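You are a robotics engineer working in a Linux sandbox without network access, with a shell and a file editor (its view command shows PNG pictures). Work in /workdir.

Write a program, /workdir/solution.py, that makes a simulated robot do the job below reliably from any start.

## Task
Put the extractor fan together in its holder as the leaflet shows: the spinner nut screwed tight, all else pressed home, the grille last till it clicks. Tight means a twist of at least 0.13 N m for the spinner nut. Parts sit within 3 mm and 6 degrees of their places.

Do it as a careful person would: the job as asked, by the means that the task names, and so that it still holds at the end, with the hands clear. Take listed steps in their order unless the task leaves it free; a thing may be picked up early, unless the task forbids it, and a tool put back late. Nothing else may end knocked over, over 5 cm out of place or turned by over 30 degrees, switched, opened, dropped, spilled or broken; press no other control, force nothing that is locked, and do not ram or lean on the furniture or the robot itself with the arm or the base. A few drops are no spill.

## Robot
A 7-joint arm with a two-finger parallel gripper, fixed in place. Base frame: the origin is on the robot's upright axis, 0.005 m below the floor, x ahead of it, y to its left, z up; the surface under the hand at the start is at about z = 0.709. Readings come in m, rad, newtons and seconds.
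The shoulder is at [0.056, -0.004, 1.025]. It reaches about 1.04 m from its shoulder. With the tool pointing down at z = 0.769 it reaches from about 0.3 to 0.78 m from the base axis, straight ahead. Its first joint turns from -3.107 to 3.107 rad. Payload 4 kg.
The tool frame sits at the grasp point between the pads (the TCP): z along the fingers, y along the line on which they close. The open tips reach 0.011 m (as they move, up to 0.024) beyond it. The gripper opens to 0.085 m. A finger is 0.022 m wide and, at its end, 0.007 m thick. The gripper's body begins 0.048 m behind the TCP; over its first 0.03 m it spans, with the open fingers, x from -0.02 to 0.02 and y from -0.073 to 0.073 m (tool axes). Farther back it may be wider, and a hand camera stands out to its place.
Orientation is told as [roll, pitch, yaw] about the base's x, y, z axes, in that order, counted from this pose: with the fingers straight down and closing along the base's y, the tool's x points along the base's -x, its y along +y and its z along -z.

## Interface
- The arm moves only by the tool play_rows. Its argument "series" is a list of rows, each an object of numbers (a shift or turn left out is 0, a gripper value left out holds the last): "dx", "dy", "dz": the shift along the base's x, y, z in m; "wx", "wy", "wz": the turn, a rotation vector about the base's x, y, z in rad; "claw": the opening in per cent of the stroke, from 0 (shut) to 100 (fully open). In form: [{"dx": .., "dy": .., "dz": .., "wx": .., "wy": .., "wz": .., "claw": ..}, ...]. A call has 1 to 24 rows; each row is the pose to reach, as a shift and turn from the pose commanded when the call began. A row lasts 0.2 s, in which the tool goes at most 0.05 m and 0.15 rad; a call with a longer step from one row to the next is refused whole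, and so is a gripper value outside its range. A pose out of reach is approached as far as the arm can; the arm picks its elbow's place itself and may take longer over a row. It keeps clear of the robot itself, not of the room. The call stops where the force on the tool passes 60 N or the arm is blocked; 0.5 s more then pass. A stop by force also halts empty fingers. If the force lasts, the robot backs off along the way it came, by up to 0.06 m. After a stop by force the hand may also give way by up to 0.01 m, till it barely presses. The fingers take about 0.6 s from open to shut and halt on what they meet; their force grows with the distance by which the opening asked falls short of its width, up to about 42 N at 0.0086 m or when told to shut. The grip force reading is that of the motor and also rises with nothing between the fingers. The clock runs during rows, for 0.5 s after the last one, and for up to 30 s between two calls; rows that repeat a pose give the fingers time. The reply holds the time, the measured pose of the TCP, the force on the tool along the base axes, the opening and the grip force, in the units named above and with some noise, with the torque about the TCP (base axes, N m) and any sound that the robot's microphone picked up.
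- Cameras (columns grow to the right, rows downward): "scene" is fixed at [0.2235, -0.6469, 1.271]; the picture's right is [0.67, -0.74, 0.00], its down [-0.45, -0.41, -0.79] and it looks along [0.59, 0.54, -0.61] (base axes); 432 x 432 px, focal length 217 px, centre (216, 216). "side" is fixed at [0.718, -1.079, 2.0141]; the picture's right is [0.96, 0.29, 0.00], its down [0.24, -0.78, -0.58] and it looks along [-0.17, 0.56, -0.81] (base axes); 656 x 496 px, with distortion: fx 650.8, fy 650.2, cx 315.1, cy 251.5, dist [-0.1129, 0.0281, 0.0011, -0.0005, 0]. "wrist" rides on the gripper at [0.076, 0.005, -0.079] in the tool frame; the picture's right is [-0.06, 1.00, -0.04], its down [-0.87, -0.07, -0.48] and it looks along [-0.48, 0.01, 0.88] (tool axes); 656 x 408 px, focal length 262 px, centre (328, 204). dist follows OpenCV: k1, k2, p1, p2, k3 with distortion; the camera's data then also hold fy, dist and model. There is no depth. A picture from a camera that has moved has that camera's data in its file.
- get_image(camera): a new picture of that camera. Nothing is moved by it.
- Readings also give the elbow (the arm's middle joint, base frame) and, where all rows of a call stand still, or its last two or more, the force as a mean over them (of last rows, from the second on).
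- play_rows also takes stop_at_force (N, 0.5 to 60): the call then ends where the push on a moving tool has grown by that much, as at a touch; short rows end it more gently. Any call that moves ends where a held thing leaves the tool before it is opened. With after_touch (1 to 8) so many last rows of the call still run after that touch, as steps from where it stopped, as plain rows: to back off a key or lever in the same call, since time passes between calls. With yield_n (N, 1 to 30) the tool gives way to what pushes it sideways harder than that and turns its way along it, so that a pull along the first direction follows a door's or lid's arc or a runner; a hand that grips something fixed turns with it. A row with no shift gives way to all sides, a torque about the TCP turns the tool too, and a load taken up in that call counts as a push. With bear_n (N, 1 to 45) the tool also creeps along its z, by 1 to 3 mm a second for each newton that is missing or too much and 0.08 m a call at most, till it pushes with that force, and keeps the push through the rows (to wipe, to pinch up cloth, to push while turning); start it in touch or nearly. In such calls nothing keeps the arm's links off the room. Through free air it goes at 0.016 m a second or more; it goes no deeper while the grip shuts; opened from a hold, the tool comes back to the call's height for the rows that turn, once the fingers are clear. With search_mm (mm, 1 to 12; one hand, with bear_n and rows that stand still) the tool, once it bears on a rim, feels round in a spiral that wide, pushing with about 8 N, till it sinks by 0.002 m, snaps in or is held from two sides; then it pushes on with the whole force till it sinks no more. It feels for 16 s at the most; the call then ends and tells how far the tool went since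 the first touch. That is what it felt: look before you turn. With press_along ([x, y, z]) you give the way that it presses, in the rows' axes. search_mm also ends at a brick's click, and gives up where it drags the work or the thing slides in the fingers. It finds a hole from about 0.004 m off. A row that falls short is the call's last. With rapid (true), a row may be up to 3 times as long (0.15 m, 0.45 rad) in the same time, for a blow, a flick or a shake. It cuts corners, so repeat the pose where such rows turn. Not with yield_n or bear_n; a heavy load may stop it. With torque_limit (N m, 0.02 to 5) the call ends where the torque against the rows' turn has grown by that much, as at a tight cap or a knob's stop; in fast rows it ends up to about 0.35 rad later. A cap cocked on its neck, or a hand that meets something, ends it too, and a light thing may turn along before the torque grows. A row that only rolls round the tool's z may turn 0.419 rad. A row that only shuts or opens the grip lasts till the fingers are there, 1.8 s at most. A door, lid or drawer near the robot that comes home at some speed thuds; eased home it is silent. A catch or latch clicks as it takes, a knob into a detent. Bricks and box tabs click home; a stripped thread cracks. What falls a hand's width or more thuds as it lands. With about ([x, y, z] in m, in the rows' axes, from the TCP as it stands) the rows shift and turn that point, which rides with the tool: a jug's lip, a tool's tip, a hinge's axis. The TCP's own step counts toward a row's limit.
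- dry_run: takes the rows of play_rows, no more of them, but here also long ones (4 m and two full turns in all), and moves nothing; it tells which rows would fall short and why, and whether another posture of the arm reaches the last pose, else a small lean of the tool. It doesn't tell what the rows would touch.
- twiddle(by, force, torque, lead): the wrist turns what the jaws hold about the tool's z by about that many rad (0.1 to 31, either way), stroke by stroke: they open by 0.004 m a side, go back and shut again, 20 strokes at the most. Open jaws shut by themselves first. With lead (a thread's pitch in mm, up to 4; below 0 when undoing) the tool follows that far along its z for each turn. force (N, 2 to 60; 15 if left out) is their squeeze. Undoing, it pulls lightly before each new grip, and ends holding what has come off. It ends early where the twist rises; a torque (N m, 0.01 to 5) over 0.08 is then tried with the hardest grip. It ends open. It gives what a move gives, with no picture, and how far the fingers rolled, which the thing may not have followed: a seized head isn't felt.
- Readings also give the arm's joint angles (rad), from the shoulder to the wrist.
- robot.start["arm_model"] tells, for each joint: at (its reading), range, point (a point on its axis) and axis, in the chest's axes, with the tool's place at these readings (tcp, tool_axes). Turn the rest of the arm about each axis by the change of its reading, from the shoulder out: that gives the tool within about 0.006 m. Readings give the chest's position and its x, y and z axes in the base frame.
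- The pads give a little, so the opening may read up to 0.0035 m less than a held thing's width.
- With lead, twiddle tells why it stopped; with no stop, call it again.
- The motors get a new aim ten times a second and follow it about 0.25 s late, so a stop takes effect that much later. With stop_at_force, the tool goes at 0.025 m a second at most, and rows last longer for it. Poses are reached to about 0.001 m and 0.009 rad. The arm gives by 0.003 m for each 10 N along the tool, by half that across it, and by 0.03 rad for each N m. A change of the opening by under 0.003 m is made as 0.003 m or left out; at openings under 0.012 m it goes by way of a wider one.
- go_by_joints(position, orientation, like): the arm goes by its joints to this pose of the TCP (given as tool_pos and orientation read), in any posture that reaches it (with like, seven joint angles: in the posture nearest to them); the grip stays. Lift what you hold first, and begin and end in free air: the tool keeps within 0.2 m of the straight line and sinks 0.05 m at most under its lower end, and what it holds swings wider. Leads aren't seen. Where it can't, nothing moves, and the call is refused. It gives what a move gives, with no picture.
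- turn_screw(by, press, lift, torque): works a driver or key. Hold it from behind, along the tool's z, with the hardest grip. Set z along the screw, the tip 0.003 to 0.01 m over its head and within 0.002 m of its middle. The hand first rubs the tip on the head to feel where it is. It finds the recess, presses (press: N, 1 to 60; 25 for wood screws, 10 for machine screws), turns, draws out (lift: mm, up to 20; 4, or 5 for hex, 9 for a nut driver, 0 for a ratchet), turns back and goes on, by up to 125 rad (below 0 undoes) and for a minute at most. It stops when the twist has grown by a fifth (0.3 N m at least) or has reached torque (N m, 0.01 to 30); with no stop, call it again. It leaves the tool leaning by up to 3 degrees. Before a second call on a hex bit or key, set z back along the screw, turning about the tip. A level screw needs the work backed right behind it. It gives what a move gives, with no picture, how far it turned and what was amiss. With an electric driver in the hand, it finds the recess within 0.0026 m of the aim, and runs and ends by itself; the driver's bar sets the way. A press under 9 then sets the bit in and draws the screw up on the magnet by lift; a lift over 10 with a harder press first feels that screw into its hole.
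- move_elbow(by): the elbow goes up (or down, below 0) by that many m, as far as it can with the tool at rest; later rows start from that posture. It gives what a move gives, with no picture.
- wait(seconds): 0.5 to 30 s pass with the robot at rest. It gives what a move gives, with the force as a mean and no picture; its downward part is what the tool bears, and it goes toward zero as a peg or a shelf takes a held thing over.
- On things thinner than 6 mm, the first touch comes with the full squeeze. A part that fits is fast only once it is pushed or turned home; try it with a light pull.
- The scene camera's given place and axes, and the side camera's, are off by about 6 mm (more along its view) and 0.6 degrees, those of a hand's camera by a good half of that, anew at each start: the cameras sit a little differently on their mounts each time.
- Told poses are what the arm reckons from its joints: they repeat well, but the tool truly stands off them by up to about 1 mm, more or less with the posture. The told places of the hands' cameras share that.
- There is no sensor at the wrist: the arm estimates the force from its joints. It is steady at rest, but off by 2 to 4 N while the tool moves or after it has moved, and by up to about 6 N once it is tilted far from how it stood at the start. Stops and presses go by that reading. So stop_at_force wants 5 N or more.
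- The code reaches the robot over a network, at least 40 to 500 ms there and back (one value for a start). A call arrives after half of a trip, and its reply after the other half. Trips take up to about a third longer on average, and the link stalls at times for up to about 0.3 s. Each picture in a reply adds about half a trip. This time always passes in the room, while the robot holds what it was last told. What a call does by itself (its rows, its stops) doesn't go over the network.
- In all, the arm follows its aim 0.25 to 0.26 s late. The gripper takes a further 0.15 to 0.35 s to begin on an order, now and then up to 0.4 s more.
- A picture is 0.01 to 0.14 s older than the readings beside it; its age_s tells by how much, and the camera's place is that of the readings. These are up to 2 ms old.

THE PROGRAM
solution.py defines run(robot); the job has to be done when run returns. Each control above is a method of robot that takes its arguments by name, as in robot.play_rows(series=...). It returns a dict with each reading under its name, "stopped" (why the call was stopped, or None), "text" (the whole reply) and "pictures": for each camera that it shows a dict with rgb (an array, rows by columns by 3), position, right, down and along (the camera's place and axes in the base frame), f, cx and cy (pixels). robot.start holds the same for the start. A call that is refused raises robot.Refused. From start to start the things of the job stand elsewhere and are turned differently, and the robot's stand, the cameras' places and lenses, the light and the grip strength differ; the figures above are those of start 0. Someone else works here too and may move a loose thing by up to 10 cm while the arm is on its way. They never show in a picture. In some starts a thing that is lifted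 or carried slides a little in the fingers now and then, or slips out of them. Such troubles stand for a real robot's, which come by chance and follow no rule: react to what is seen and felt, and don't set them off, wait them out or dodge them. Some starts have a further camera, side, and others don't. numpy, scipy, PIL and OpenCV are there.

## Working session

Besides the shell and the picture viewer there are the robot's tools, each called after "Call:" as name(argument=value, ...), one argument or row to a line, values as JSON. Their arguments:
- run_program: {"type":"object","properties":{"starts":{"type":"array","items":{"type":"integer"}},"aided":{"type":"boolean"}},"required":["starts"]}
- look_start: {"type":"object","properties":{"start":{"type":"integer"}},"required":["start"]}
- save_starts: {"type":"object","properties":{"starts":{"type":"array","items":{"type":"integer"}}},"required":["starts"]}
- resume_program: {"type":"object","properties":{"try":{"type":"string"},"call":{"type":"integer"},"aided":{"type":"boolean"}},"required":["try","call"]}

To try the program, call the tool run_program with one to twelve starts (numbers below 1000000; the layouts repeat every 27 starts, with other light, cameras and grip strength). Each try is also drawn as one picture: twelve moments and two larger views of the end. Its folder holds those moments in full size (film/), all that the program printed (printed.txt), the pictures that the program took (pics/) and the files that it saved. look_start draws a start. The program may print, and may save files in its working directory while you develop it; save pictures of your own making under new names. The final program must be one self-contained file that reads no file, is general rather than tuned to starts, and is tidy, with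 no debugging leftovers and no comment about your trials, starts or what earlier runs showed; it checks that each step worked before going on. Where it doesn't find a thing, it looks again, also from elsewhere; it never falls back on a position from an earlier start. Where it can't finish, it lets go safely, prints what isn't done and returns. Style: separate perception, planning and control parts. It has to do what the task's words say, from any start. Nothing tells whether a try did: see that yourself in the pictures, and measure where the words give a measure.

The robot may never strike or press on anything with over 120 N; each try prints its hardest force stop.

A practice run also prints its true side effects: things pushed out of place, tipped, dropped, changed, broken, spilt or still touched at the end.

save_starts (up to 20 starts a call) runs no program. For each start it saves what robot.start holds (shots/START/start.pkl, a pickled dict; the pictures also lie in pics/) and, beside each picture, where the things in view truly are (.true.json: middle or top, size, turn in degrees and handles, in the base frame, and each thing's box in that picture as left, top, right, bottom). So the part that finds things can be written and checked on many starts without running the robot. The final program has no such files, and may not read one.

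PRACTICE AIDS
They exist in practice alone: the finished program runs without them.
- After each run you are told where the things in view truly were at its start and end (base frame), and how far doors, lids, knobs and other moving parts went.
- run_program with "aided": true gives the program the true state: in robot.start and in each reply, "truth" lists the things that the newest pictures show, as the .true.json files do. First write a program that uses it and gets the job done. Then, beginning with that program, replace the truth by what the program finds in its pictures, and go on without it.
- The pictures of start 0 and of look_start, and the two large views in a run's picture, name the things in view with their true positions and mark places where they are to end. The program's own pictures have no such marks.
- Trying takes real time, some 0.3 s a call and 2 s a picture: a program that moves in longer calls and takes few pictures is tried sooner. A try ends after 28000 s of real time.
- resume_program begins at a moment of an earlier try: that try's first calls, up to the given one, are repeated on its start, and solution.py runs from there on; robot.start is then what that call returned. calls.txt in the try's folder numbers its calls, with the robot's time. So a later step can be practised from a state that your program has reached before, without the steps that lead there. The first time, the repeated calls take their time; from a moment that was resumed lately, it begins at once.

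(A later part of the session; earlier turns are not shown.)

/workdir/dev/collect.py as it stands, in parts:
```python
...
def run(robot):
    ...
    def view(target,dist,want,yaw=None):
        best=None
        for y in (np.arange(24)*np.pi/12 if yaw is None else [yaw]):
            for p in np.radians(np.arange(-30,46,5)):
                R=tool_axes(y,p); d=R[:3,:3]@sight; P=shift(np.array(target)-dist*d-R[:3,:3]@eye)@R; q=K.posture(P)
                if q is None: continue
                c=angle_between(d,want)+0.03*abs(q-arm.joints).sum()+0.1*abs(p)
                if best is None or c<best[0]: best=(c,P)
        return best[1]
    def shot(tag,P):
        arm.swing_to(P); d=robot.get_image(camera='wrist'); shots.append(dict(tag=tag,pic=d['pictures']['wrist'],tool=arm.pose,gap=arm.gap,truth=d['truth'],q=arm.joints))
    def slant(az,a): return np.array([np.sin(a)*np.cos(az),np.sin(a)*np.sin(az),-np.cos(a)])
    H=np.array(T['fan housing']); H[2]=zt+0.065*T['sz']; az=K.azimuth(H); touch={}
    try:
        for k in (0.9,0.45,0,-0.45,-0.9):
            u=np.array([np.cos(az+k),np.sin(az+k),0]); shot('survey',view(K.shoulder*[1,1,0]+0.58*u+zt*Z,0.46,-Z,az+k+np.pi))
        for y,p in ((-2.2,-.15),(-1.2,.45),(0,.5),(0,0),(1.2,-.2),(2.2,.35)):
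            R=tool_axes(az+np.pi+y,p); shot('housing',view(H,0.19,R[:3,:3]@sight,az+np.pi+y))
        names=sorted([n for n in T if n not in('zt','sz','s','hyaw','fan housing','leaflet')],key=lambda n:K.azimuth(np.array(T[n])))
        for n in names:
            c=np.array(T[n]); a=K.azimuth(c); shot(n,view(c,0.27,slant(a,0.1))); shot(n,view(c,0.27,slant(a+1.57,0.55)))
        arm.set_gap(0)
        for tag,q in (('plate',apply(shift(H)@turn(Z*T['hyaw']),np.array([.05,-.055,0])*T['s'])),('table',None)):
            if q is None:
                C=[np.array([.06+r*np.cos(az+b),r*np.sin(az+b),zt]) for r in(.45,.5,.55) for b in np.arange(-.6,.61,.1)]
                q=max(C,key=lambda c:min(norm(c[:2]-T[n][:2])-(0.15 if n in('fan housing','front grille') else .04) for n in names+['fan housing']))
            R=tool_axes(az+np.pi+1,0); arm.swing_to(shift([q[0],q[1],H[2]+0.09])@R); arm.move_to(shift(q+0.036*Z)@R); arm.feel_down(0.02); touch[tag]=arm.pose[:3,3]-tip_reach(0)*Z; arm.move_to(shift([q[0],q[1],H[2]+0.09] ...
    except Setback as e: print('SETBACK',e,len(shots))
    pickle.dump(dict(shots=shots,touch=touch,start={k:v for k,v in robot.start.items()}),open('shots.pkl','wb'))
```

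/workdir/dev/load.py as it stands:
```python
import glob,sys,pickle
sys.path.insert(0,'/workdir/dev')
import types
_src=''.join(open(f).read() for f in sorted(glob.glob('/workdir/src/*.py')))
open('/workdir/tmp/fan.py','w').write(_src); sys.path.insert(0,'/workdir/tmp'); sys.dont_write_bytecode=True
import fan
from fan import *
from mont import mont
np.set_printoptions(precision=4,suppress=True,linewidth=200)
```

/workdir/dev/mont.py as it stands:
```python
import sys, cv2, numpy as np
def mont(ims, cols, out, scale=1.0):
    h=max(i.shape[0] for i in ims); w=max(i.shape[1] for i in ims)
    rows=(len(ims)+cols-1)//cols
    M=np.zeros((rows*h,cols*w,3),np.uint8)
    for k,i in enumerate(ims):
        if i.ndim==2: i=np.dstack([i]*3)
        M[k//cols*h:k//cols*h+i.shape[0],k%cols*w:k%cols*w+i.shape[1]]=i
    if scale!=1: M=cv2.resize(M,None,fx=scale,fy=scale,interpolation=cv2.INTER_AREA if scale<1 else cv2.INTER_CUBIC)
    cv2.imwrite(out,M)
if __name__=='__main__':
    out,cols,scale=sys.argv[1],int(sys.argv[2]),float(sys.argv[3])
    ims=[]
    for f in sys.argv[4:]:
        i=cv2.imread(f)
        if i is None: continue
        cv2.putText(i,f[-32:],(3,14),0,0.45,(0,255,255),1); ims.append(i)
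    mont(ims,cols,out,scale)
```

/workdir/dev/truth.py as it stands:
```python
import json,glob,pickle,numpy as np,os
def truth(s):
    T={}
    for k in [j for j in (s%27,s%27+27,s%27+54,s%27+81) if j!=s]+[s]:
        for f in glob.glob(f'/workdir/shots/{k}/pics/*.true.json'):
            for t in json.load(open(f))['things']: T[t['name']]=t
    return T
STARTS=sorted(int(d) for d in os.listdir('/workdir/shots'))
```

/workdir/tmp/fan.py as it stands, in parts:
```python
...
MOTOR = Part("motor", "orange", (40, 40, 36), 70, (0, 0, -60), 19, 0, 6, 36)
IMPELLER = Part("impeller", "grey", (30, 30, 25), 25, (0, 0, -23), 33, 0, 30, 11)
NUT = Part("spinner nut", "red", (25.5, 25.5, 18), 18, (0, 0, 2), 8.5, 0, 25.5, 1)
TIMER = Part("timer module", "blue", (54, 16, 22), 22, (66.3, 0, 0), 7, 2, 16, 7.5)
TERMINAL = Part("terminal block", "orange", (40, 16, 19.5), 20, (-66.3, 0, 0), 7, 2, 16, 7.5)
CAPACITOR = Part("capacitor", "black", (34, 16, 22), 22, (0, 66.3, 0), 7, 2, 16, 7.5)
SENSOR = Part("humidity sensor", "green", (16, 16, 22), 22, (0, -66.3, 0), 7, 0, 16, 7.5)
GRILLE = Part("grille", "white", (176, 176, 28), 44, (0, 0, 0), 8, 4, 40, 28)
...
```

View /workdir/tmp/a.png

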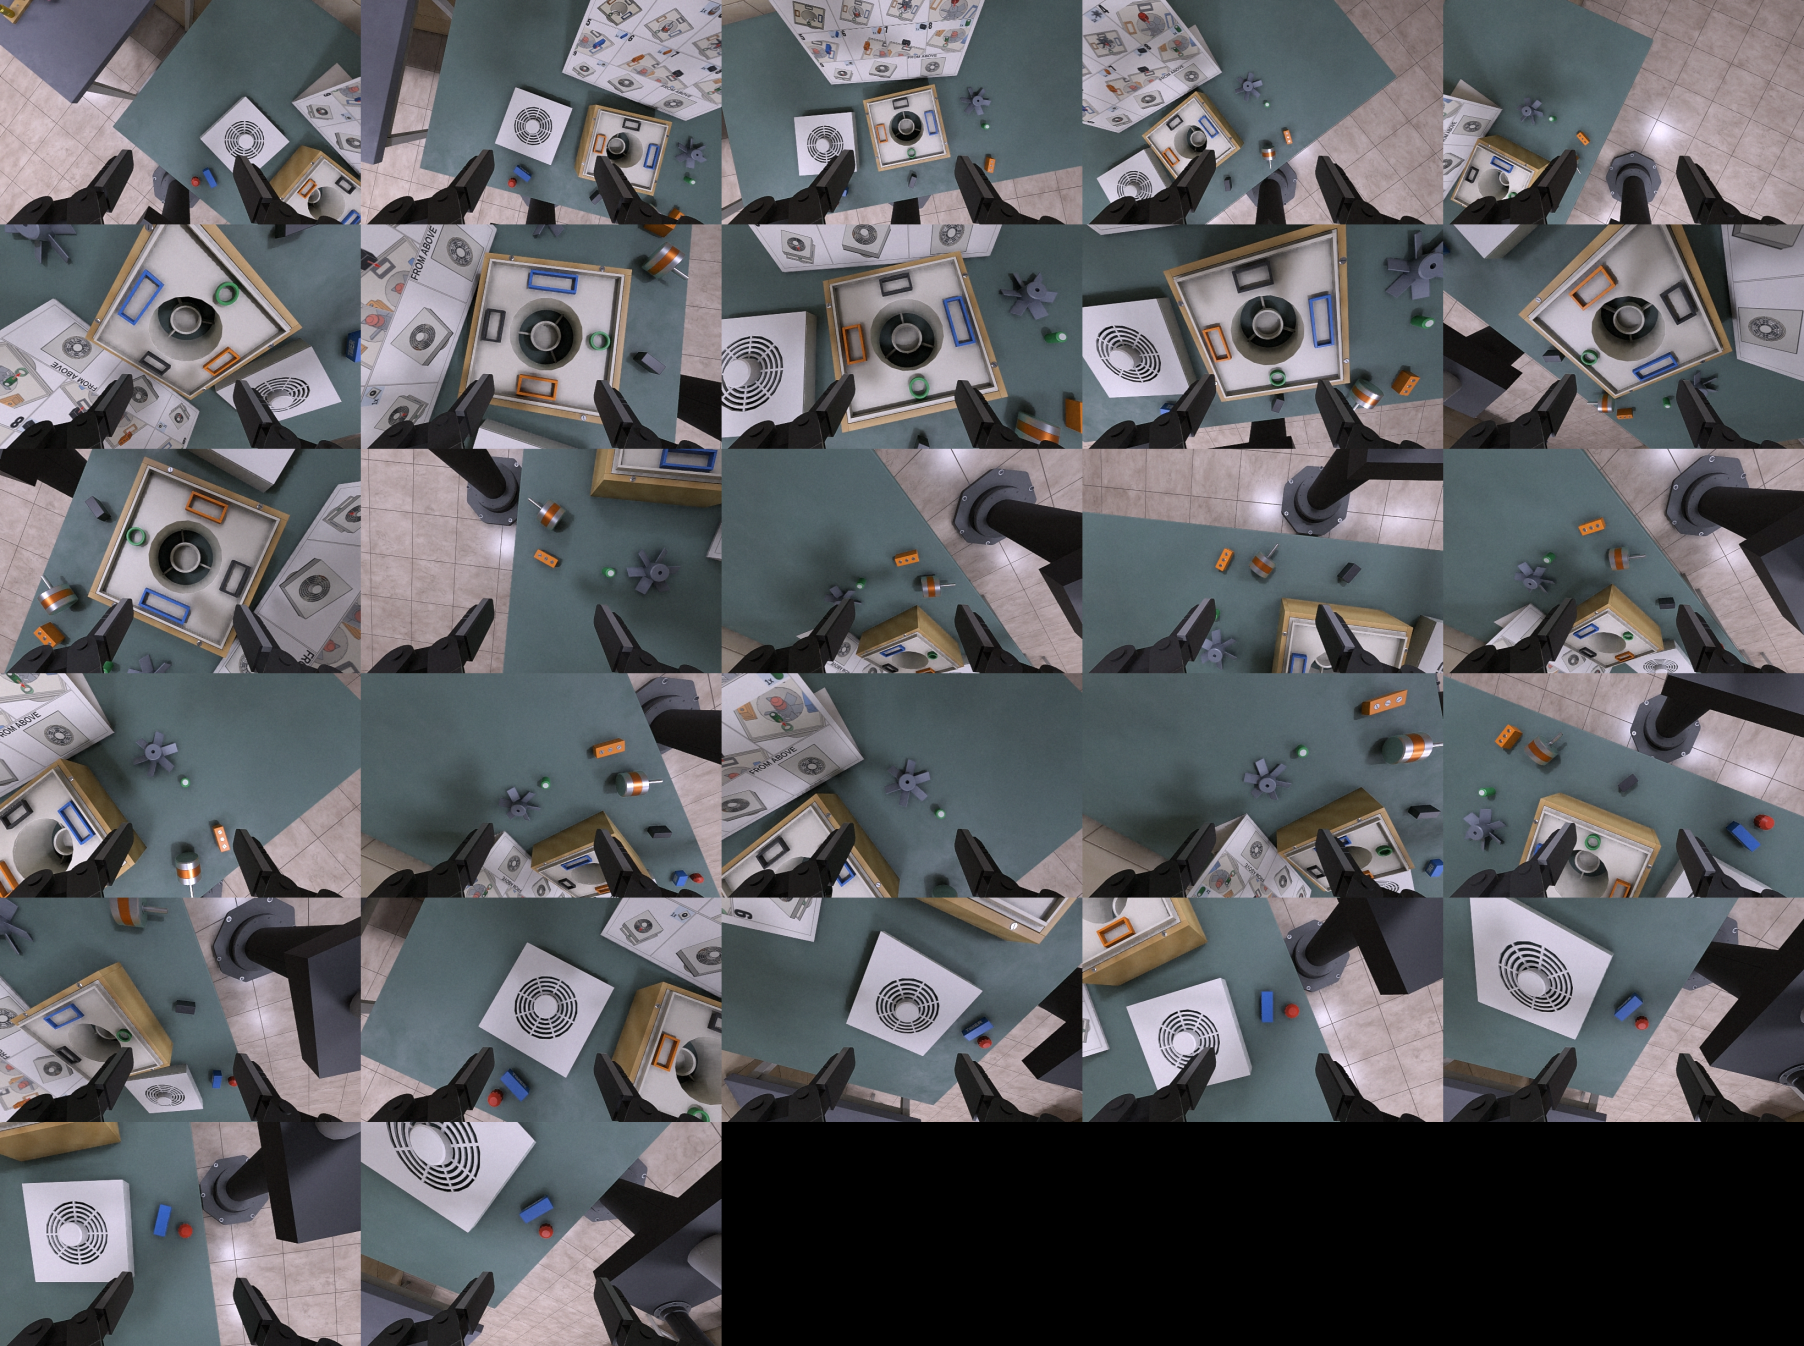

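```bash
cd /workdir && sed -i 's/+0.58\*u+/+0.52*u+/; s/shot(n,view(c,0.27,slant(a,0.1))); shot(n,view(c,0.27,slant(a+1.57,0.55)))/shot(n,view(c,0.22,slant(a,0.1))); shot(n,view(c,0.24,slant(a+1.57,0.55)))/' dev/collect.py && sed -i 's/P=shift(np.array(target)-dist\*d-R\[:3,:3\]@eye)@R; q=/P=shift(np.array(target)-dist*d-R[:3,:3]@eye)@R; P[:3,3]+=d*max(0,zt+0.135-P[2,3])\/d[2]; q=/' dev/collect.py && cat src/*.py tmp/layouts.py dev/collect.py > solution.py && grep -n "0.135" solution.py | cut -c1-200
```

```text
490:                R=tool_axes(y,p); d=R[:3,:3]@sight; P=shift(np.array(target)-dist*d-R[:3,:3]@eye)@R; P[:3,3]+=d*max(0,zt+0.135-P[2,3])/d[2]; q=K.posture(P)
```

Call:
run_program(
  starts=[109,110,111,112,113,114,115,116,118,119,120,121],
  aided=true,
)

```text
start 109: the program ran to its end; ended at 153 s after 64 calls; force stops 0; side effects: none; picture: runs/012_start109/film.png
truly, at the start (base frame, m): capacitor middle [0.34, -0.246, 0.812], turned -87.0 degrees; humidity sensor middle [0.271, -0.282, 0.812], turned -43.0 degrees; fan motor middle [0.208, -0.545, 0.82], turned -8.0 degrees; impeller middle [0.303, -0.468, 0.814], turned -134.0 degrees; spinner nut middle [0.641, -0.21, 0.81], turned -140.0 degrees; timer module middle [0.415, -0.181, 0.808], turned -111.0 degrees; terminal block middle [0.077, -0.592, 0.808], turned -43.0 degrees; front grille middle [0.538, -0.095, 0.825], turned -32.0 degrees; fan housing middle [0.455, -0.395, 0.841], turned -128.0 degrees
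truly, at the end (base frame, m): capacitor middle [0.34, -0.246, 0.812], turned -87.0 degrees; humidity sensor middle [0.271, -0.282, 0.812], turned -43.0 degrees; fan motor middle [0.208, -0.545, 0.82], turned -8.0 degrees; impeller middle [0.303, -0.468, 0.814], turned -134.0 degrees; spinner nut middle [0.641, -0.21, 0.81], turned -140.0 degrees; timer module middle [0.415, -0.181, 0.808], turned -111.0 degrees; terminal block middle [0.077, -0.592, 0.808], turned -43.0 degrees; front grille middle [0.538, -0.095, 0.825], turned -32.0 degrees; fan housing middle [0.455, -0.395, 0.841], turned -128.0 degrees

start 110: the program ran to its end; ended at 159 s after 65 calls; force stops 0; side effects: none; picture: runs/012_start110/film.png
truly, at the start (base frame, m): capacitor middle [0.614, -0.283, 0.836], turned 172.0 degrees; humidity sensor middle [0.421, 0.604, 0.836], turned -140.0 degrees; fan motor middle [0.457, 0.008, 0.846], turned -87.0 degrees; impeller middle [0.427, 0.268, 0.838], turned -78.0 degrees; spinner nut middle [0.519, -0.058, 0.834], turned -69.0 degrees; timer module middle [0.434, 0.422, 0.833], turned -48.0 degrees; terminal block middle [0.709, 0.014, 0.833], turned 83.0 degrees; front grille middle [0.592, 0.506, 0.849], turned -75.0 degrees
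truly, at the end (base frame, m): capacitor middle [0.614, -0.283, 0.836], turned 172.0 degrees; humidity sensor middle [0.421, 0.604, 0.836], turned -140.0 degrees; fan motor middle [0.457, 0.008, 0.846], turned -87.0 degrees; impeller middle [0.427, 0.268, 0.838], turned -78.0 degrees; spinner nut middle [0.519, -0.058, 0.834], turned -69.0 degrees; timer module middle [0.434, 0.422, 0.833], turned -48.0 degrees; terminal block middle [0.709, 0.014, 0.833], turned 83.0 degrees; front grille middle [0.592, 0.506, 0.849], turned -75.0 degrees; fan housing middle [0.622, 0.199, 0.866], turned -93.0 degrees

start 111: the program ran to its end; ended at 144 s after 64 calls; force stops 0; side effects: none; picture: runs/012_start111/film.png
truly, at the start (base frame, m): capacitor middle [0.612, -0.153, 0.765], turned -81.0 degrees; humidity sensor middle [0.275, -0.194, 0.765], turned 37.0 degrees; fan motor middle [0.087, -0.513, 0.774], turned 101.0 degrees; impeller middle [0.219, -0.32, 0.767], turned -21.0 degrees; spinner nut middle [0.245, -0.652, 0.763], turned 36.0 degrees; timer module middle [0.07, -0.611, 0.762], turned -134.0 degrees; terminal block middle [0.145, -0.394, 0.762], turned -52.0 degrees; front grille middle [0.498, -0.263, 0.777], turned 43.0 degrees; fan housing middle [0.318, -0.462, 0.793], turned -136.0 degrees
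truly, at the end (base frame, m): capacitor middle [0.612, -0.153, 0.765], turned -81.0 degrees; humidity sensor middle [0.275, -0.194, 0.765], turned 37.0 degrees; fan motor middle [0.087, -0.513, 0.774], turned 101.0 degrees; impeller middle [0.219, -0.32, 0.767], turned -21.0 degrees; spinner nut middle [0.245, -0.652, 0.763], turned 36.0 degrees; timer module middle [0.07, -0.611, 0.762], turned -134.0 degrees; terminal block middle [0.145, -0.394, 0.762], turned -52.0 degrees; front grille middle [0.498, -0.263, 0.777], turned 43.0 degrees; fan housing middle [0.318, -0.462, 0.793], turned -136.0 degrees

start 112: the program ran to its end; ended at 167 s after 65 calls; force stops 0; side effects: none; picture: runs/012_start112/film.png
truly, at the start (base frame, m): capacitor middle [0.481, -0.319, 0.678], turned -152.0 degrees; humidity sensor middle [0.477, 0.217, 0.678], turned -18.0 degrees; fan motor middle [0.479, -0.55, 0.689], turned -129.0 degrees; impeller middle [0.467, -0.4, 0.68], turned 157.0 degrees; spinner nut middle [0.553, -0.426, 0.676], turned -119.0 degrees; timer module middle [0.461, -0.091, 0.675], turned -1.0 degrees; terminal block middle [0.358, -0.472, 0.675], turned -163.0 degrees; front grille middle [0.594, 0.094, 0.69], turned -172.0 degrees
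truly, at the end (base frame, m): capacitor middle [0.481, -0.319, 0.678], turned -152.0 degrees; humidity sensor middle [0.477, 0.217, 0.678], turned -18.0 degrees; fan motor middle [0.479, -0.55, 0.689], turned -129.0 degrees; impeller middle [0.467, -0.4, 0.68], turned 157.0 degrees; spinner nut middle [0.553, -0.426, 0.676], turned -119.0 degrees; timer module middle [0.461, -0.091, 0.675], turned -1.0 degrees; terminal block middle [0.358, -0.472, 0.675], turned -163.0 degrees; front grille middle [0.594, 0.094, 0.69], turned -172.0 degrees; fan housing middle [0.618, -0.192, 0.705], turned -97.0 degrees

start 113: the program ran to its end; ended at 148 s after 63 calls; force stops 0; side effects: none; picture: runs/012_start113/film.png
truly, at the start (base frame, m): capacitor middle [0.413, 0.369, 0.913], turned -50.0 degrees; humidity sensor middle [0.313, -0.326, 0.913], turned -40.0 degrees; fan motor middle [0.532, -0.249, 0.922], turned -106.0 degrees; impeller middle [0.476, -0.381, 0.915], turned -31.0 degrees; spinner nut middle [0.446, 0.324, 0.911], turned 175.0 degrees; timer module middle [0.332, -0.151, 0.909], turned 30.0 degrees; terminal block middle [0.45, -0.173, 0.909], turned -161.0 degrees; front grille middle [0.598, 0.277, 0.925], turned 76.0 degrees
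truly, at the end (base frame, m): capacitor middle [0.413, 0.369, 0.913], turned -50.0 degrees; humidity sensor middle [0.313, -0.326, 0.913], turned -40.0 degrees; fan motor middle [0.532, -0.249, 0.922], turned -106.0 degrees; impeller middle [0.476, -0.381, 0.915], turned -31.0 degrees; spinner nut middle [0.446, 0.324, 0.911], turned 175.0 degrees; timer module middle [0.332, -0.151, 0.909], turned 30.0 degrees; terminal block middle [0.45, -0.173, 0.909], turned -161.0 degrees; front grille middle [0.598, 0.277, 0.925], turned 76.0 degrees; fan housing middle [0.522, -0.037, 0.942], turned -92.0 degrees; leaflet middle [0.827, -0.121, 1.042], turned -80.0 degrees

start 114: the program ran to its end; ended at 146 s after 65 calls; force stops 0; side effects: none; picture: runs/012_start114/film.png
truly, at the start (base frame, m): capacitor middle [0.528, -0.011, 0.663], turned 52.0 degrees; humidity sensor middle [0.605, 0.146, 0.663], turned -146.0 degrees; fan motor middle [0.522, -0.104, 0.671], turned -121.0 degrees; impeller middle [0.687, -0.553, 0.664], turned -156.0 degrees; spinner nut middle [0.564, -0.491, 0.661], turned 6.0 degrees; timer module middle [0.802, -0.325, 0.66], turned 113.0 degrees; terminal block middle [0.52, -0.564, 0.66], turned 31.0 degrees; front grille middle [0.746, 0.05, 0.673], turned 127.0 degrees; fan housing middle [0.715, -0.207, 0.687], turned -96.0 degrees
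truly, at the end (base frame, m): capacitor middle [0.528, -0.011, 0.663], turned 52.0 degrees; humidity sensor middle [0.605, 0.146, 0.663], turned -146.0 degrees; fan motor middle [0.522, -0.104, 0.671], turned -121.0 degrees; impeller middle [0.687, -0.553, 0.664], turned -156.0 degrees; spinner nut middle [0.564, -0.491, 0.661], turned 6.0 degrees; timer module middle [0.802, -0.325, 0.66], turned 113.0 degrees; terminal block middle [0.52, -0.564, 0.66], turned 31.0 degrees; front grille middle [0.746, 0.05, 0.673], turned 127.0 degrees; fan housing middle [0.715, -0.207, 0.687], turned -96.0 degrees

start 115: the program ran to its end; ended at 168 s after 65 calls; force stops 0; side effects: none; picture: runs/012_start115/film.png
truly, at the start (base frame, m): capacitor middle [0.24, 0.43, 0.707], turned 103.0 degrees; humidity sensor middle [0.276, 0.307, 0.707], turned -141.0 degrees; fan motor middle [0.427, 0.235, 0.715], turned -41.0 degrees; impeller middle [0.584, 0.216, 0.709], turned 76.0 degrees; spinner nut middle [0.478, 0.142, 0.705], turned 122.0 degrees; timer module middle [0.143, 0.52, 0.704], turned 75.0 degrees; terminal block middle [0.642, 0.125, 0.704], turned -60.0 degrees; front grille middle [0.364, 0.57, 0.718], turned 113.0 degrees
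truly, at the end (base frame, m): capacitor middle [0.24, 0.43, 0.707], turned 103.0 degrees; humidity sensor middle [0.276, 0.307, 0.707], turned -141.0 degrees; fan motor middle [0.427, 0.235, 0.715], turned -41.0 degrees; impeller middle [0.584, 0.216, 0.709], turned 76.0 degrees; spinner nut middle [0.478, 0.142, 0.705], turned 122.0 degrees; timer module middle [0.143, 0.52, 0.704], turned 75.0 degrees; terminal block middle [0.642, 0.125, 0.704], turned -60.0 degrees; front grille middle [0.364, 0.57, 0.718], turned 113.0 degrees; fan housing middle [0.452, 0.371, 0.733], turned -43.0 degrees; leaflet middle [0.697, 0.484, 0.814], turned -39.0 degrees

start 116: the program ran to its end; ended at 158 s after 64 calls; force stops 0; side effects: none; picture: runs/012_start116/film.png
truly, at the start (base frame, m): capacitor middle [0.606, -0.206, 0.672], turned 135.0 degrees; humidity sensor middle [0.509, 0.155, 0.672], turned -170.0 degrees; fan motor middle [0.548, -0.22, 0.68], turned 99.0 degrees; impeller middle [0.686, -0.369, 0.673], turned -170.0 degrees; spinner nut middle [0.598, 0.393, 0.67], turned 74.0 degrees; timer module middle [0.599, -0.365, 0.669], turned -23.0 degrees; terminal block middle [0.532, -0.358, 0.669], turned -63.0 degrees; front grille middle [0.64, 0.248, 0.682], turned -44.0 degrees
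truly, at the end (base frame, m): capacitor middle [0.606, -0.206, 0.672], turned 135.0 degrees; humidity sensor middle [0.509, 0.155, 0.672], turned -170.0 degrees; fan motor middle [0.548, -0.22, 0.68], turned 99.0 degrees; impeller middle [0.686, -0.369, 0.673], turned -170.0 degrees; spinner nut middle [0.598, 0.393, 0.67], turned 74.0 degrees; timer module middle [0.599, -0.365, 0.669], turned -23.0 degrees; terminal block middle [0.532, -0.358, 0.669], turned -63.0 degrees; front grille middle [0.64, 0.248, 0.682], turned -44.0 degrees; fan housing middle [0.667, -0.086, 0.696], turned -91.0 degrees

start 118: the program ran to its end; ended at 147 s after 65 calls; force stops 0; side effects: none; picture: runs/012_start118/film.png
truly, at the start (base frame, m): capacitor middle [0.52, 0.331, 0.8], turned 85.0 degrees; humidity sensor middle [0.412, 0.126, 0.8], turned -51.0 degrees; fan motor middle [0.464, 0.384, 0.81], turned 133.0 degrees; impeller middle [0.568, -0.012, 0.802], turned 10.0 degrees; spinner nut middle [0.627, -0.266, 0.798], turned 117.0 degrees; timer module middle [0.719, -0.126, 0.797], turned 32.0 degrees; terminal block middle [0.404, 0.308, 0.797], turned 71.0 degrees; front grille middle [0.518, 0.601, 0.812], turned -125.0 degrees; fan housing middle [0.598, 0.178, 0.829], turned -88.0 degrees
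truly, at the end (base frame, m): capacitor middle [0.52, 0.331, 0.8], turned 85.0 degrees; humidity sensor middle [0.412, 0.126, 0.8], turned -51.0 degrees; fan motor middle [0.464, 0.384, 0.81], turned 133.0 degrees; impeller middle [0.568, -0.012, 0.802], turned 10.0 degrees; spinner nut middle [0.627, -0.266, 0.798], turned 117.0 degrees; timer module middle [0.719, -0.126, 0.797], turned 32.0 degrees; terminal block middle [0.404, 0.308, 0.797], turned 71.0 degrees; front grille middle [0.518, 0.601, 0.812], turned -125.0 degrees; fan housing middle [0.598, 0.178, 0.829], turned -88.0 degrees

start 119: the program ran to its end; ended at 147 s after 65 calls; force stops 0; side effects: none; picture: runs/012_start119/film.png
truly, at the start (base frame, m): capacitor middle [0.204, -0.841, 0.668], turned 31.0 degrees; humidity sensor middle [0.771, -0.095, 0.668], turned -4.0 degrees; fan motor middle [0.159, -0.49, 0.68], turned 59.0 degrees; impeller middle [0.284, -0.313, 0.67], turned 158.0 degrees; spinner nut middle [0.631, -0.062, 0.666], turned -74.0 degrees; timer module middle [0.209, -0.636, 0.668], turned 45.0 degrees; terminal block middle [0.325, -0.544, 0.667], turned -108.0 degrees; front grille middle [0.602, -0.21, 0.679], turned -118.0 degrees
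truly, at the end (base frame, m): capacitor middle [0.204, -0.841, 0.668], turned 31.0 degrees; humidity sensor middle [0.771, -0.095, 0.668], turned -4.0 degrees; fan motor middle [0.159, -0.49, 0.68], turned 59.0 degrees; impeller middle [0.284, -0.313, 0.67], turned 158.0 degrees; spinner nut middle [0.631, -0.062, 0.666], turned -74.0 degrees; timer module middle [0.209, -0.636, 0.668], turned 45.0 degrees; terminal block middle [0.325, -0.544, 0.667], turned -108.0 degrees; front grille middle [0.602, -0.21, 0.679], turned -118.0 degrees; fan housing middle [0.447, -0.464, 0.693], turned -135.0 degrees

start 120: the program ran to its end; ended at 141 s after 64 calls; force stops 0; side effects: none; picture: runs/012_start120/film.png
truly, at the start (base frame, m): capacitor middle [0.473, -0.285, 0.838], turned -21.0 degrees; humidity sensor middle [0.119, -0.635, 0.838], turned -24.0 degrees; fan motor middle [0.274, -0.548, 0.848], turned 97.0 degrees; impeller middle [0.159, -0.829, 0.84], turned -104.0 degrees; spinner nut middle [0.346, -0.393, 0.836], turned 112.0 degrees; timer module middle [0.103, -0.69, 0.835], turned 65.0 degrees; terminal block middle [0.525, -0.208, 0.835], turned 161.0 degrees; front grille middle [0.653, -0.306, 0.85], turned 60.0 degrees; fan housing middle [0.436, -0.514, 0.866], turned -134.0 degrees
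truly, at the end (base frame, m): capacitor middle [0.473, -0.285, 0.838], turned -21.0 degrees; humidity sensor middle [0.119, -0.635, 0.838], turned -24.0 degrees; fan motor middle [0.274, -0.548, 0.848], turned 97.0 degrees; impeller middle [0.159, -0.829, 0.84], turned -104.0 degrees; spinner nut middle [0.346, -0.393, 0.836], turned 112.0 degrees; timer module middle [0.103, -0.69, 0.835], turned 65.0 degrees; terminal block middle [0.525, -0.208, 0.835], turned 161.0 degrees; front grille middle [0.653, -0.306, 0.85], turned 60.0 degrees; fan housing middle [0.436, -0.514, 0.866], turned -134.0 degrees

start 121: the program ran to its end; ended at 155 s after 64 calls; force stops 0; side effects: none; picture: runs/012_start121/film.png
truly, at the start (base frame, m): capacitor middle [0.258, -0.552, 0.723], turned 85.0 degrees; humidity sensor middle [0.435, -0.156, 0.723], turned 117.0 degrees; fan motor middle [0.053, -0.629, 0.73], turned 171.0 degrees; impeller middle [0.199, -0.664, 0.724], turned 147.0 degrees; spinner nut middle [0.306, -0.358, 0.721], turned -78.0 degrees; timer module middle [0.327, -0.608, 0.719], turned 20.0 degrees; terminal block middle [0.514, -0.198, 0.719], turned -107.0 degrees; front grille middle [0.555, -0.329, 0.734], turned 38.0 degrees; fan housing middle [0.41, -0.465, 0.749], turned -135.0 degrees
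truly, at the end (base frame, m): capacitor middle [0.258, -0.552, 0.723], turned 85.0 degrees; humidity sensor middle [0.435, -0.156, 0.723], turned 117.0 degrees; fan motor middle [0.053, -0.629, 0.73], turned 171.0 degrees; impeller middle [0.199, -0.664, 0.724], turned 147.0 degrees; spinner nut middle [0.306, -0.358, 0.721], turned -78.0 degrees; timer module middle [0.327, -0.608, 0.719], turned 20.0 degrees; terminal block middle [0.514, -0.198, 0.719], turned -107.0 degrees; front grille middle [0.555, -0.329, 0.734], turned 38.0 degrees; fan housing middle [0.41, -0.465, 0.749], turned -135.0 degrees
```

Call:
run_program(
  starts=[122,123,124,125,126,127,128,129,130,131,133,134],
  aided=true,
)

```text
start 122: the program ran to its end; ended at 136 s after 64 calls; force stops 0; side effects: none; picture: runs/013_start122/film.png
truly, at the start (base frame, m): capacitor middle [0.374, 0.138, 0.774], turned -43.0 degrees; humidity sensor middle [0.497, -0.466, 0.774], turned -115.0 degrees; fan motor middle [0.525, -0.37, 0.786], turned -179.0 degrees; impeller middle [0.381, -0.229, 0.776], turned 173.0 degrees; spinner nut middle [0.347, 0.014, 0.773], turned 59.0 degrees; timer module middle [0.576, -0.455, 0.772], turned 136.0 degrees; terminal block middle [0.443, -0.617, 0.773], turned 63.0 degrees; front grille middle [0.559, 0.08, 0.786], turned 158.0 degrees; fan housing middle [0.547, -0.173, 0.801], turned -95.0 degrees
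truly, at the end (base frame, m): capacitor middle [0.374, 0.138, 0.774], turned -43.0 degrees; humidity sensor middle [0.497, -0.466, 0.774], turned -115.0 degrees; fan motor middle [0.525, -0.37, 0.786], turned -179.0 degrees; impeller middle [0.381, -0.229, 0.776], turned 173.0 degrees; spinner nut middle [0.347, 0.014, 0.773], turned 59.0 degrees; timer module middle [0.576, -0.455, 0.772], turned 136.0 degrees; terminal block middle [0.443, -0.617, 0.773], turned 63.0 degrees; front grille middle [0.559, 0.08, 0.786], turned 158.0 degrees; fan housing middle [0.547, -0.174, 0.801], turned -95.0 degrees

start 123: the program ran to its end; ended at 151 s after 63 calls; force stops 0; side effects: none; picture: runs/013_start123/film.png
truly, at the start (base frame, m): capacitor middle [0.216, -0.576, 0.737], turned 8.0 degrees; humidity sensor middle [0.3, -0.285, 0.737], turned -172.0 degrees; fan motor middle [0.129, -0.592, 0.743], turned -92.0 degrees; impeller middle [0.166, -0.378, 0.738], turned -160.0 degrees; spinner nut middle [0.119, -0.746, 0.735], turned 127.0 degrees; timer module middle [0.098, -0.468, 0.732], turned -120.0 degrees; terminal block middle [0.512, -0.109, 0.732], turned -83.0 degrees; front grille middle [0.639, -0.37, 0.749], turned -44.0 degrees; fan housing middle [0.325, -0.464, 0.766], turned -139.0 degrees
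truly, at the end (base frame, m): capacitor middle [0.216, -0.576, 0.737], turned 8.0 degrees; humidity sensor middle [0.3, -0.285, 0.737], turned -172.0 degrees; fan motor middle [0.129, -0.592, 0.743], turned -92.0 degrees; impeller middle [0.166, -0.378, 0.738], turned -160.0 degrees; spinner nut middle [0.119, -0.746, 0.735], turned 127.0 degrees; timer module middle [0.098, -0.468, 0.732], turned -120.0 degrees; terminal block middle [0.512, -0.109, 0.732], turned -83.0 degrees; front grille middle [0.639, -0.37, 0.749], turned -44.0 degrees; fan housing middle [0.325, -0.464, 0.766], turned -139.0 degrees; leaflet middle [0.45, -0.661, 0.862], turned -132.0 degrees

start 124: the program ran to its end; ended at 168 s after 64 calls; force stops 0; side effects: none; picture: runs/013_start124/film.png
truly, at the start (base frame, m): capacitor middle [0.169, -0.551, 0.778], turned 99.0 degrees; humidity sensor middle [0.265, -0.319, 0.778], turned -105.0 degrees; fan motor middle [0.118, -0.514, 0.786], turned -103.0 degrees; impeller middle [0.088, -0.713, 0.78], turned -111.0 degrees; spinner nut middle [0.638, -0.25, 0.776], turned 131.0 degrees; timer module middle [0.256, -0.59, 0.774], turned -29.0 degrees; terminal block middle [0.306, -0.247, 0.774], turned -85.0 degrees; front grille middle [0.498, -0.276, 0.79], turned 133.0 degrees; fan housing middle [0.37, -0.456, 0.806], turned -130.0 degrees
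truly, at the end (base frame, m): capacitor middle [0.169, -0.551, 0.778], turned 99.0 degrees; humidity sensor middle [0.265, -0.319, 0.778], turned -105.0 degrees; fan motor middle [0.118, -0.514, 0.786], turned -103.0 degrees; impeller middle [0.088, -0.713, 0.78], turned -111.0 degrees; spinner nut middle [0.638, -0.25, 0.776], turned 131.0 degrees; timer module middle [0.256, -0.59, 0.774], turned -29.0 degrees; terminal block middle [0.306, -0.247, 0.774], turned -85.0 degrees; front grille middle [0.498, -0.276, 0.79], turned 133.0 degrees; fan housing middle [0.37, -0.456, 0.806], turned -130.0 degrees

start 125: the program ran to its end; ended at 151 s after 64 calls; force stops 0; side effects: none; picture: runs/013_start125/film.png
truly, at the start (base frame, m): capacitor middle [0.711, 0.211, 0.691], turned -67.0 degrees; humidity sensor middle [0.531, 0.231, 0.691], turned 169.0 degrees; fan motor middle [0.622, -0.488, 0.699], turned 146.0 degrees; impeller middle [0.444, -0.221, 0.692], turned 129.0 degrees; spinner nut middle [0.554, -0.339, 0.689], turned 66.0 degrees; timer module middle [0.484, -0.389, 0.688], turned -43.0 degrees; terminal block middle [0.445, -0.482, 0.688], turned 16.0 degrees; front grille middle [0.573, 0.1, 0.701], turned -137.0 degrees; fan housing middle [0.606, -0.162, 0.715], turned -96.0 degrees; leaflet middle [0.822, -0.148, 0.799], turned -93.0 degrees
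truly, at the end (base frame, m): capacitor middle [0.711, 0.211, 0.691], turned -67.0 degrees; humidity sensor middle [0.531, 0.231, 0.691], turned 169.0 degrees; fan motor middle [0.622, -0.488, 0.699], turned 146.0 degrees; impeller middle [0.444, -0.221, 0.692], turned 129.0 degrees; spinner nut middle [0.554, -0.339, 0.689], turned 66.0 degrees; timer module middle [0.484, -0.389, 0.688], turned -43.0 degrees; terminal block middle [0.445, -0.482, 0.688], turned 16.0 degrees; front grille middle [0.573, 0.1, 0.701], turned -137.0 degrees; fan housing middle [0.606, -0.162, 0.715], turned -96.0 degrees

start 126: the program ran to its end; ended at 173 s after 65 calls; force stops 0; side effects: none; picture: runs/013_start126/film.png
truly, at the start (base frame, m): capacitor middle [0.114, -0.646, 0.768], turned -128.0 degrees; humidity sensor middle [0.454, -0.254, 0.768], turned -135.0 degrees; fan motor middle [0.337, -0.616, 0.776], turned -38.0 degrees; impeller middle [0.283, -0.463, 0.769], turned -173.0 degrees; spinner nut middle [0.194, -0.528, 0.766], turned 109.0 degrees; timer module middle [0.627, -0.095, 0.764], turned -78.0 degrees; terminal block middle [0.355, -0.799, 0.764], turned -20.0 degrees; front grille middle [0.649, -0.289, 0.779], turned 1.0 degrees
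truly, at the end (base frame, m): capacitor middle [0.114, -0.646, 0.768], turned -128.0 degrees; humidity sensor middle [0.454, -0.254, 0.768], turned -135.0 degrees; fan motor middle [0.337, -0.616, 0.776], turned -38.0 degrees; impeller middle [0.283, -0.463, 0.769], turned -173.0 degrees; spinner nut middle [0.194, -0.528, 0.766], turned 109.0 degrees; timer module middle [0.627, -0.095, 0.764], turned -78.0 degrees; terminal block middle [0.355, -0.799, 0.764], turned -20.0 degrees; front grille middle [0.649, -0.289, 0.779], turned 1.0 degrees; fan housing middle [0.452, -0.524, 0.795], turned -136.0 degrees

start 127: the program ran to its end; ended at 155 s after 64 calls; force stops 0; side effects: none; picture: runs/013_start127/film.png
truly, at the start (base frame, m): capacitor middle [0.599, 0.047, 0.718], turned 55.0 degrees; humidity sensor middle [0.428, -0.493, 0.718], turned -170.0 degrees; fan motor middle [0.343, -0.109, 0.725], turned 98.0 degrees; impeller middle [0.385, -0.419, 0.719], turned -104.0 degrees; spinner nut middle [0.395, 0.274, 0.716], turned -101.0 degrees; timer module middle [0.428, -0.293, 0.715], turned 28.0 degrees; terminal block middle [0.302, -0.464, 0.715], turned -96.0 degrees; front grille middle [0.463, 0.079, 0.729], turned -112.0 degrees; fan housing middle [0.506, -0.129, 0.743], turned -96.0 degrees; leaflet middle [0.76, -0.171, 0.835], turned -111.0 degrees
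truly, at the end (base frame, m): capacitor middle [0.599, 0.047, 0.718], turned 55.0 degrees; humidity sensor middle [0.428, -0.493, 0.718], turned -170.0 degrees; fan motor middle [0.343, -0.109, 0.725], turned 98.0 degrees; impeller middle [0.385, -0.419, 0.719], turned -104.0 degrees; spinner nut middle [0.395, 0.274, 0.716], turned -101.0 degrees; timer module middle [0.428, -0.293, 0.715], turned 28.0 degrees; terminal block middle [0.302, -0.464, 0.715], turned -96.0 degrees; front grille middle [0.463, 0.079, 0.729], turned -112.0 degrees; fan housing middle [0.506, -0.129, 0.743], turned -96.0 degrees; leaflet middle [0.76, -0.171, 0.835], turned -111.0 degrees

start 128: the program ran to its end; ended at 139 s after 64 calls; force stops 0; side effects: none; picture: runs/013_start128/film.png
truly, at the start (base frame, m): capacitor middle [0.385, -0.527, 0.751], turned 62.0 degrees; humidity sensor middle [0.489, 0.132, 0.751], turned -15.0 degrees; fan motor middle [0.337, -0.263, 0.757], turned -57.0 degrees; impeller middle [0.387, 0.061, 0.752], turned 3.0 degrees; spinner nut middle [0.46, -0.293, 0.749], turned -60.0 degrees; timer module middle [0.404, 0.22, 0.747], turned 68.0 degrees; terminal block middle [0.38, -0.335, 0.747], turned -6.0 degrees; front grille middle [0.606, 0.056, 0.762], turned -32.0 degrees; fan housing middle [0.518, -0.143, 0.777], turned -95.0 degrees; leaflet middle [0.795, -0.255, 0.876], turned -93.0 degrees
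truly, at the end (base frame, m): capacitor middle [0.385, -0.527, 0.751], turned 62.0 degrees; humidity sensor middle [0.489, 0.132, 0.751], turned -15.0 degrees; fan motor middle [0.337, -0.263, 0.757], turned -57.0 degrees; impeller middle [0.387, 0.061, 0.752], turned 3.0 degrees; spinner nut middle [0.46, -0.293, 0.749], turned -60.0 degrees; timer module middle [0.404, 0.22, 0.747], turned 68.0 degrees; terminal block middle [0.38, -0.335, 0.747], turned -6.0 degrees; front grille middle [0.606, 0.056, 0.762], turned -32.0 degrees; fan housing middle [0.518, -0.143, 0.777], turned -95.0 degrees; leaflet middle [0.795, -0.255, 0.876], turned -93.0 degrees

start 129: the program ran to its end; ended at 145 s after 65 calls; force stops 0; side effects: none; picture: runs/013_start129/film.png
truly, at the start (base frame, m): capacitor middle [0.077, -0.728, 0.639], turned 133.0 degrees; humidity sensor middle [0.504, -0.14, 0.639], turned 48.0 degrees; fan motor middle [0.098, -0.408, 0.648], turned -167.0 degrees; impeller middle [0.085, -0.544, 0.641], turned 20.0 degrees; spinner nut middle [0.161, -0.666, 0.637], turned 73.0 degrees; timer module middle [0.026, -0.621, 0.636], turned -154.0 degrees; terminal block middle [0.337, -0.153, 0.636], turned -5.0 degrees; front grille middle [0.391, -0.306, 0.651], turned -162.0 degrees; fan housing middle [0.242, -0.49, 0.666], turned -137.0 degrees
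truly, at the end (base frame, m): capacitor middle [0.077, -0.728, 0.639], turned 133.0 degrees; humidity sensor middle [0.504, -0.14, 0.639], turned 48.0 degrees; fan motor middle [0.098, -0.408, 0.648], turned -167.0 degrees; impeller middle [0.085, -0.544, 0.641], turned 20.0 degrees; spinner nut middle [0.161, -0.666, 0.637], turned 73.0 degrees; timer module middle [0.026, -0.621, 0.636], turned -154.0 degrees; terminal block middle [0.337, -0.153, 0.636], turned -5.0 degrees; front grille middle [0.391, -0.306, 0.651], turned -162.0 degrees; fan housing middle [0.242, -0.49, 0.666], turned -137.0 degrees

start 130: the program ran to its end; ended at 149 s after 63 calls; force stops 0; side effects: none; picture: runs/013_start130/film.png
truly, at the start (base frame, m): capacitor middle [0.373, -0.666, 0.799], turned -121.0 degrees; humidity sensor middle [0.14, -0.6, 0.799], turned 154.0 degrees; fan motor middle [0.281, -0.665, 0.807], turned -96.0 degrees; impeller middle [0.213, -0.432, 0.8], turned -13.0 degrees; spinner nut middle [0.668, -0.153, 0.796], turned -132.0 degrees; timer module middle [0.367, -0.304, 0.794], turned 49.0 degrees; terminal block middle [0.649, -0.345, 0.794], turned -69.0 degrees; front grille middle [0.509, -0.23, 0.812], turned 148.0 degrees
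truly, at the end (base frame, m): capacitor middle [0.373, -0.666, 0.799], turned -121.0 degrees; humidity sensor middle [0.14, -0.6, 0.799], turned 154.0 degrees; fan motor middle [0.281, -0.665, 0.807], turned -96.0 degrees; impeller middle [0.213, -0.432, 0.8], turned -13.0 degrees; spinner nut middle [0.668, -0.153, 0.796], turned -132.0 degrees; timer module middle [0.367, -0.304, 0.794], turned 49.0 degrees; terminal block middle [0.649, -0.345, 0.794], turned -69.0 degrees; front grille middle [0.509, -0.23, 0.812], turned 148.0 degrees; fan housing middle [0.441, -0.498, 0.83], turned -136.0 degrees

start 131: the program ran to its end; ended at 158 s after 64 calls; force stops 0; side effects: none; picture: runs/013_start131/film.png
truly, at the start (base frame, m): capacitor middle [0.732, -0.027, 0.818], turned -113.0 degrees; humidity sensor middle [0.749, -0.162, 0.818], turned -23.0 degrees; fan motor middle [0.015, -0.536, 0.826], turned -142.0 degrees; impeller middle [0.288, -0.213, 0.819], turned 134.0 degrees; spinner nut middle [0.325, -0.415, 0.815], turned -164.0 degrees; timer module middle [0.313, -0.504, 0.813], turned -164.0 degrees; terminal block middle [0.169, -0.427, 0.813], turned 91.0 degrees; front grille middle [0.545, -0.044, 0.831], turned 42.0 degrees; fan housing middle [0.413, -0.326, 0.848], turned -140.0 degrees
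truly, at the end (base frame, m): capacitor middle [0.732, -0.027, 0.818], turned -113.0 degrees; humidity sensor middle [0.749, -0.162, 0.818], turned -23.0 degrees; fan motor middle [0.015, -0.536, 0.826], turned -142.0 degrees; impeller middle [0.288, -0.213, 0.819], turned 134.0 degrees; spinner nut middle [0.325, -0.415, 0.815], turned -164.0 degrees; timer module middle [0.313, -0.504, 0.813], turned -164.0 degrees; terminal block middle [0.169, -0.427, 0.813], turned 91.0 degrees; front grille middle [0.545, -0.044, 0.831], turned 42.0 degrees; fan housing middle [0.413, -0.326, 0.848], turned -140.0 degrees; leaflet middle [0.563, -0.62, 0.949], turned -122.0 degrees

start 133: the program ran to its end; ended at 155 s after 65 calls; force stops 0; side effects: none; picture: runs/013_start133/film.png
truly, at the start (base frame, m): capacitor middle [0.261, -0.536, 0.642], turned 125.0 degrees; humidity sensor middle [0.659, -0.275, 0.642], turned 100.0 degrees; fan motor middle [0.097, -0.751, 0.651], turned 97.0 degrees; impeller middle [0.307, -0.353, 0.643], turned -158.0 degrees; spinner nut middle [0.382, -0.655, 0.64], turned -59.0 degrees; timer module middle [0.701, -0.104, 0.64], turned -174.0 degrees; terminal block middle [0.206, -0.593, 0.641], turned 173.0 degrees; front grille middle [0.511, -0.206, 0.652], turned -30.0 degrees
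truly, at the end (base frame, m): capacitor middle [0.261, -0.536, 0.642], turned 125.0 degrees; humidity sensor middle [0.659, -0.275, 0.642], turned 100.0 degrees; fan motor middle [0.097, -0.751, 0.651], turned 97.0 degrees; impeller middle [0.307, -0.353, 0.643], turned -158.0 degrees; spinner nut middle [0.382, -0.655, 0.64], turned -59.0 degrees; timer module middle [0.701, -0.104, 0.64], turned -174.0 degrees; terminal block middle [0.206, -0.593, 0.641], turned 173.0 degrees; front grille middle [0.511, -0.206, 0.652], turned -30.0 degrees; fan housing middle [0.41, -0.467, 0.665], turned -129.0 degrees

start 134: the program ran to its end; ended at 180 s after 65 calls; force stops 0; side effects: none; picture: runs/013_start134/film.png
truly, at the start (base frame, m): capacitor middle [0.526, -0.333, 0.926], turned 97.0 degrees; humidity sensor middle [0.597, 0.143, 0.926], turned -71.0 degrees; fan motor middle [0.547, -0.473, 0.934], turned -119.0 degrees; impeller middle [0.297, -0.147, 0.928], turned -57.0 degrees; spinner nut middle [0.471, -0.264, 0.924], turned 46.0 degrees; timer module middle [0.36, 0.287, 0.921], turned -14.0 degrees; terminal block middle [0.387, -0.493, 0.921], turned 59.0 degrees; front grille middle [0.385, 0.104, 0.941], turned -93.0 degrees; fan housing middle [0.519, -0.129, 0.96], turned -89.0 degrees
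truly, at the end (base frame, m): capacitor middle [0.526, -0.333, 0.926], turned 97.0 degrees; humidity sensor middle [0.597, 0.143, 0.926], turned -71.0 degrees; fan motor middle [0.547, -0.473, 0.934], turned -119.0 degrees; impeller middle [0.297, -0.147, 0.928], turned -57.0 degrees; spinner nut middle [0.471, -0.264, 0.924], turned 46.0 degrees; timer module middle [0.36, 0.287, 0.921], turned -14.0 degrees; terminal block middle [0.387, -0.493, 0.921], turned 59.0 degrees; front grille middle [0.385, 0.104, 0.941], turned -93.0 degrees; fan housing middle [0.519, -0.129, 0.96], turned -89.0 degrees
```

```bash
cd /workdir && cat runs/01[23]*/printed.txt
cat > dev/data.py <<'E'
from load import *
import glob,time
from truth import truth
SETS=[s for s in range(108,135) if s!=132]
def data(s): return pickle.load(open(sorted(glob.glob(f'/workdir/runs/01[123]_start{s}/shots.pkl'))[-1],'rb'))
NAME={MOTOR:'fan motor',IMPELLER:'impeller',NUT:'spinner nut',TIMER:'timer module',TERMINAL:'terminal block',CAPACITOR:'capacitor',SENSOR:'humidity sensor',GRILLE:'front grille'}
def label(im,t):
    im=np.ascontiguousarray(im); cv2.putText(im,str(t),(3,16),0,0.55,(0,255,255),2); return im
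E
cd dev && python3 - <<'E'
from data import *
ims=[]
for s in SETS:
    D=data(s); T=truth(s); ims.append(label(D['shots'][2]['pic']['rgb'][...,::-1],s))
    t=D['touch']; sz=T['fan motor']['size'][2]/.07
    print(s,len(D['shots']),round((t['table'][2]-T['front grille']['foot_top_z'][0])*1e3,1),round((t['plate'][2]-t['table'][2])/sz*1e3,1),round(sz,3),round(D['shots'][0]['pic']['f']))
mont(ims,5,'../tmp/a.png',0.6)
E
```

```text
108 27 -8.3 73.4 0.943 257
109 27 -0.2 64.8 1.114 243
110 27 -8.1 71.1 1.157 237
111 27 -0.2 65.1 1.086 266
112 27 -0.1 65.1 1.043 259
113 27 -1.0 65.2 1.129 263
114 27 -8.8 73.7 0.943 267
115 27 -0.9 65.7 0.971 228
116 27 -8.0 73.9 0.929 233
117 27 -0.8 65.5 1.0 243
118 27 -0.4 65.1 1.1 274
119 27 -0.7 65.5 0.943 265
120 27 -8.2 73.1 1.071 230
121 27 0.3 65.2 1.029 270
122 27 -0.2 64.9 1.014 239
123 27 0.1 65.1 1.129 226
124 27 -7.9 72.5 1.086 279
125 27 -0.1 65.3 0.929 254
126 27 -8.9 73.2 1.057 232
127 27 -0.3 65.8 0.957 242
128 27 -0.4 64.6 1.029 265
129 27 -0.3 65.2 1.029 259
130 27 -9.1 72.4 1.229 258
131 27 -1.0 65.5 1.171 235
133 27 -8.9 75.1 0.886 225
134 27 -0.2 64.8 1.3 259
```

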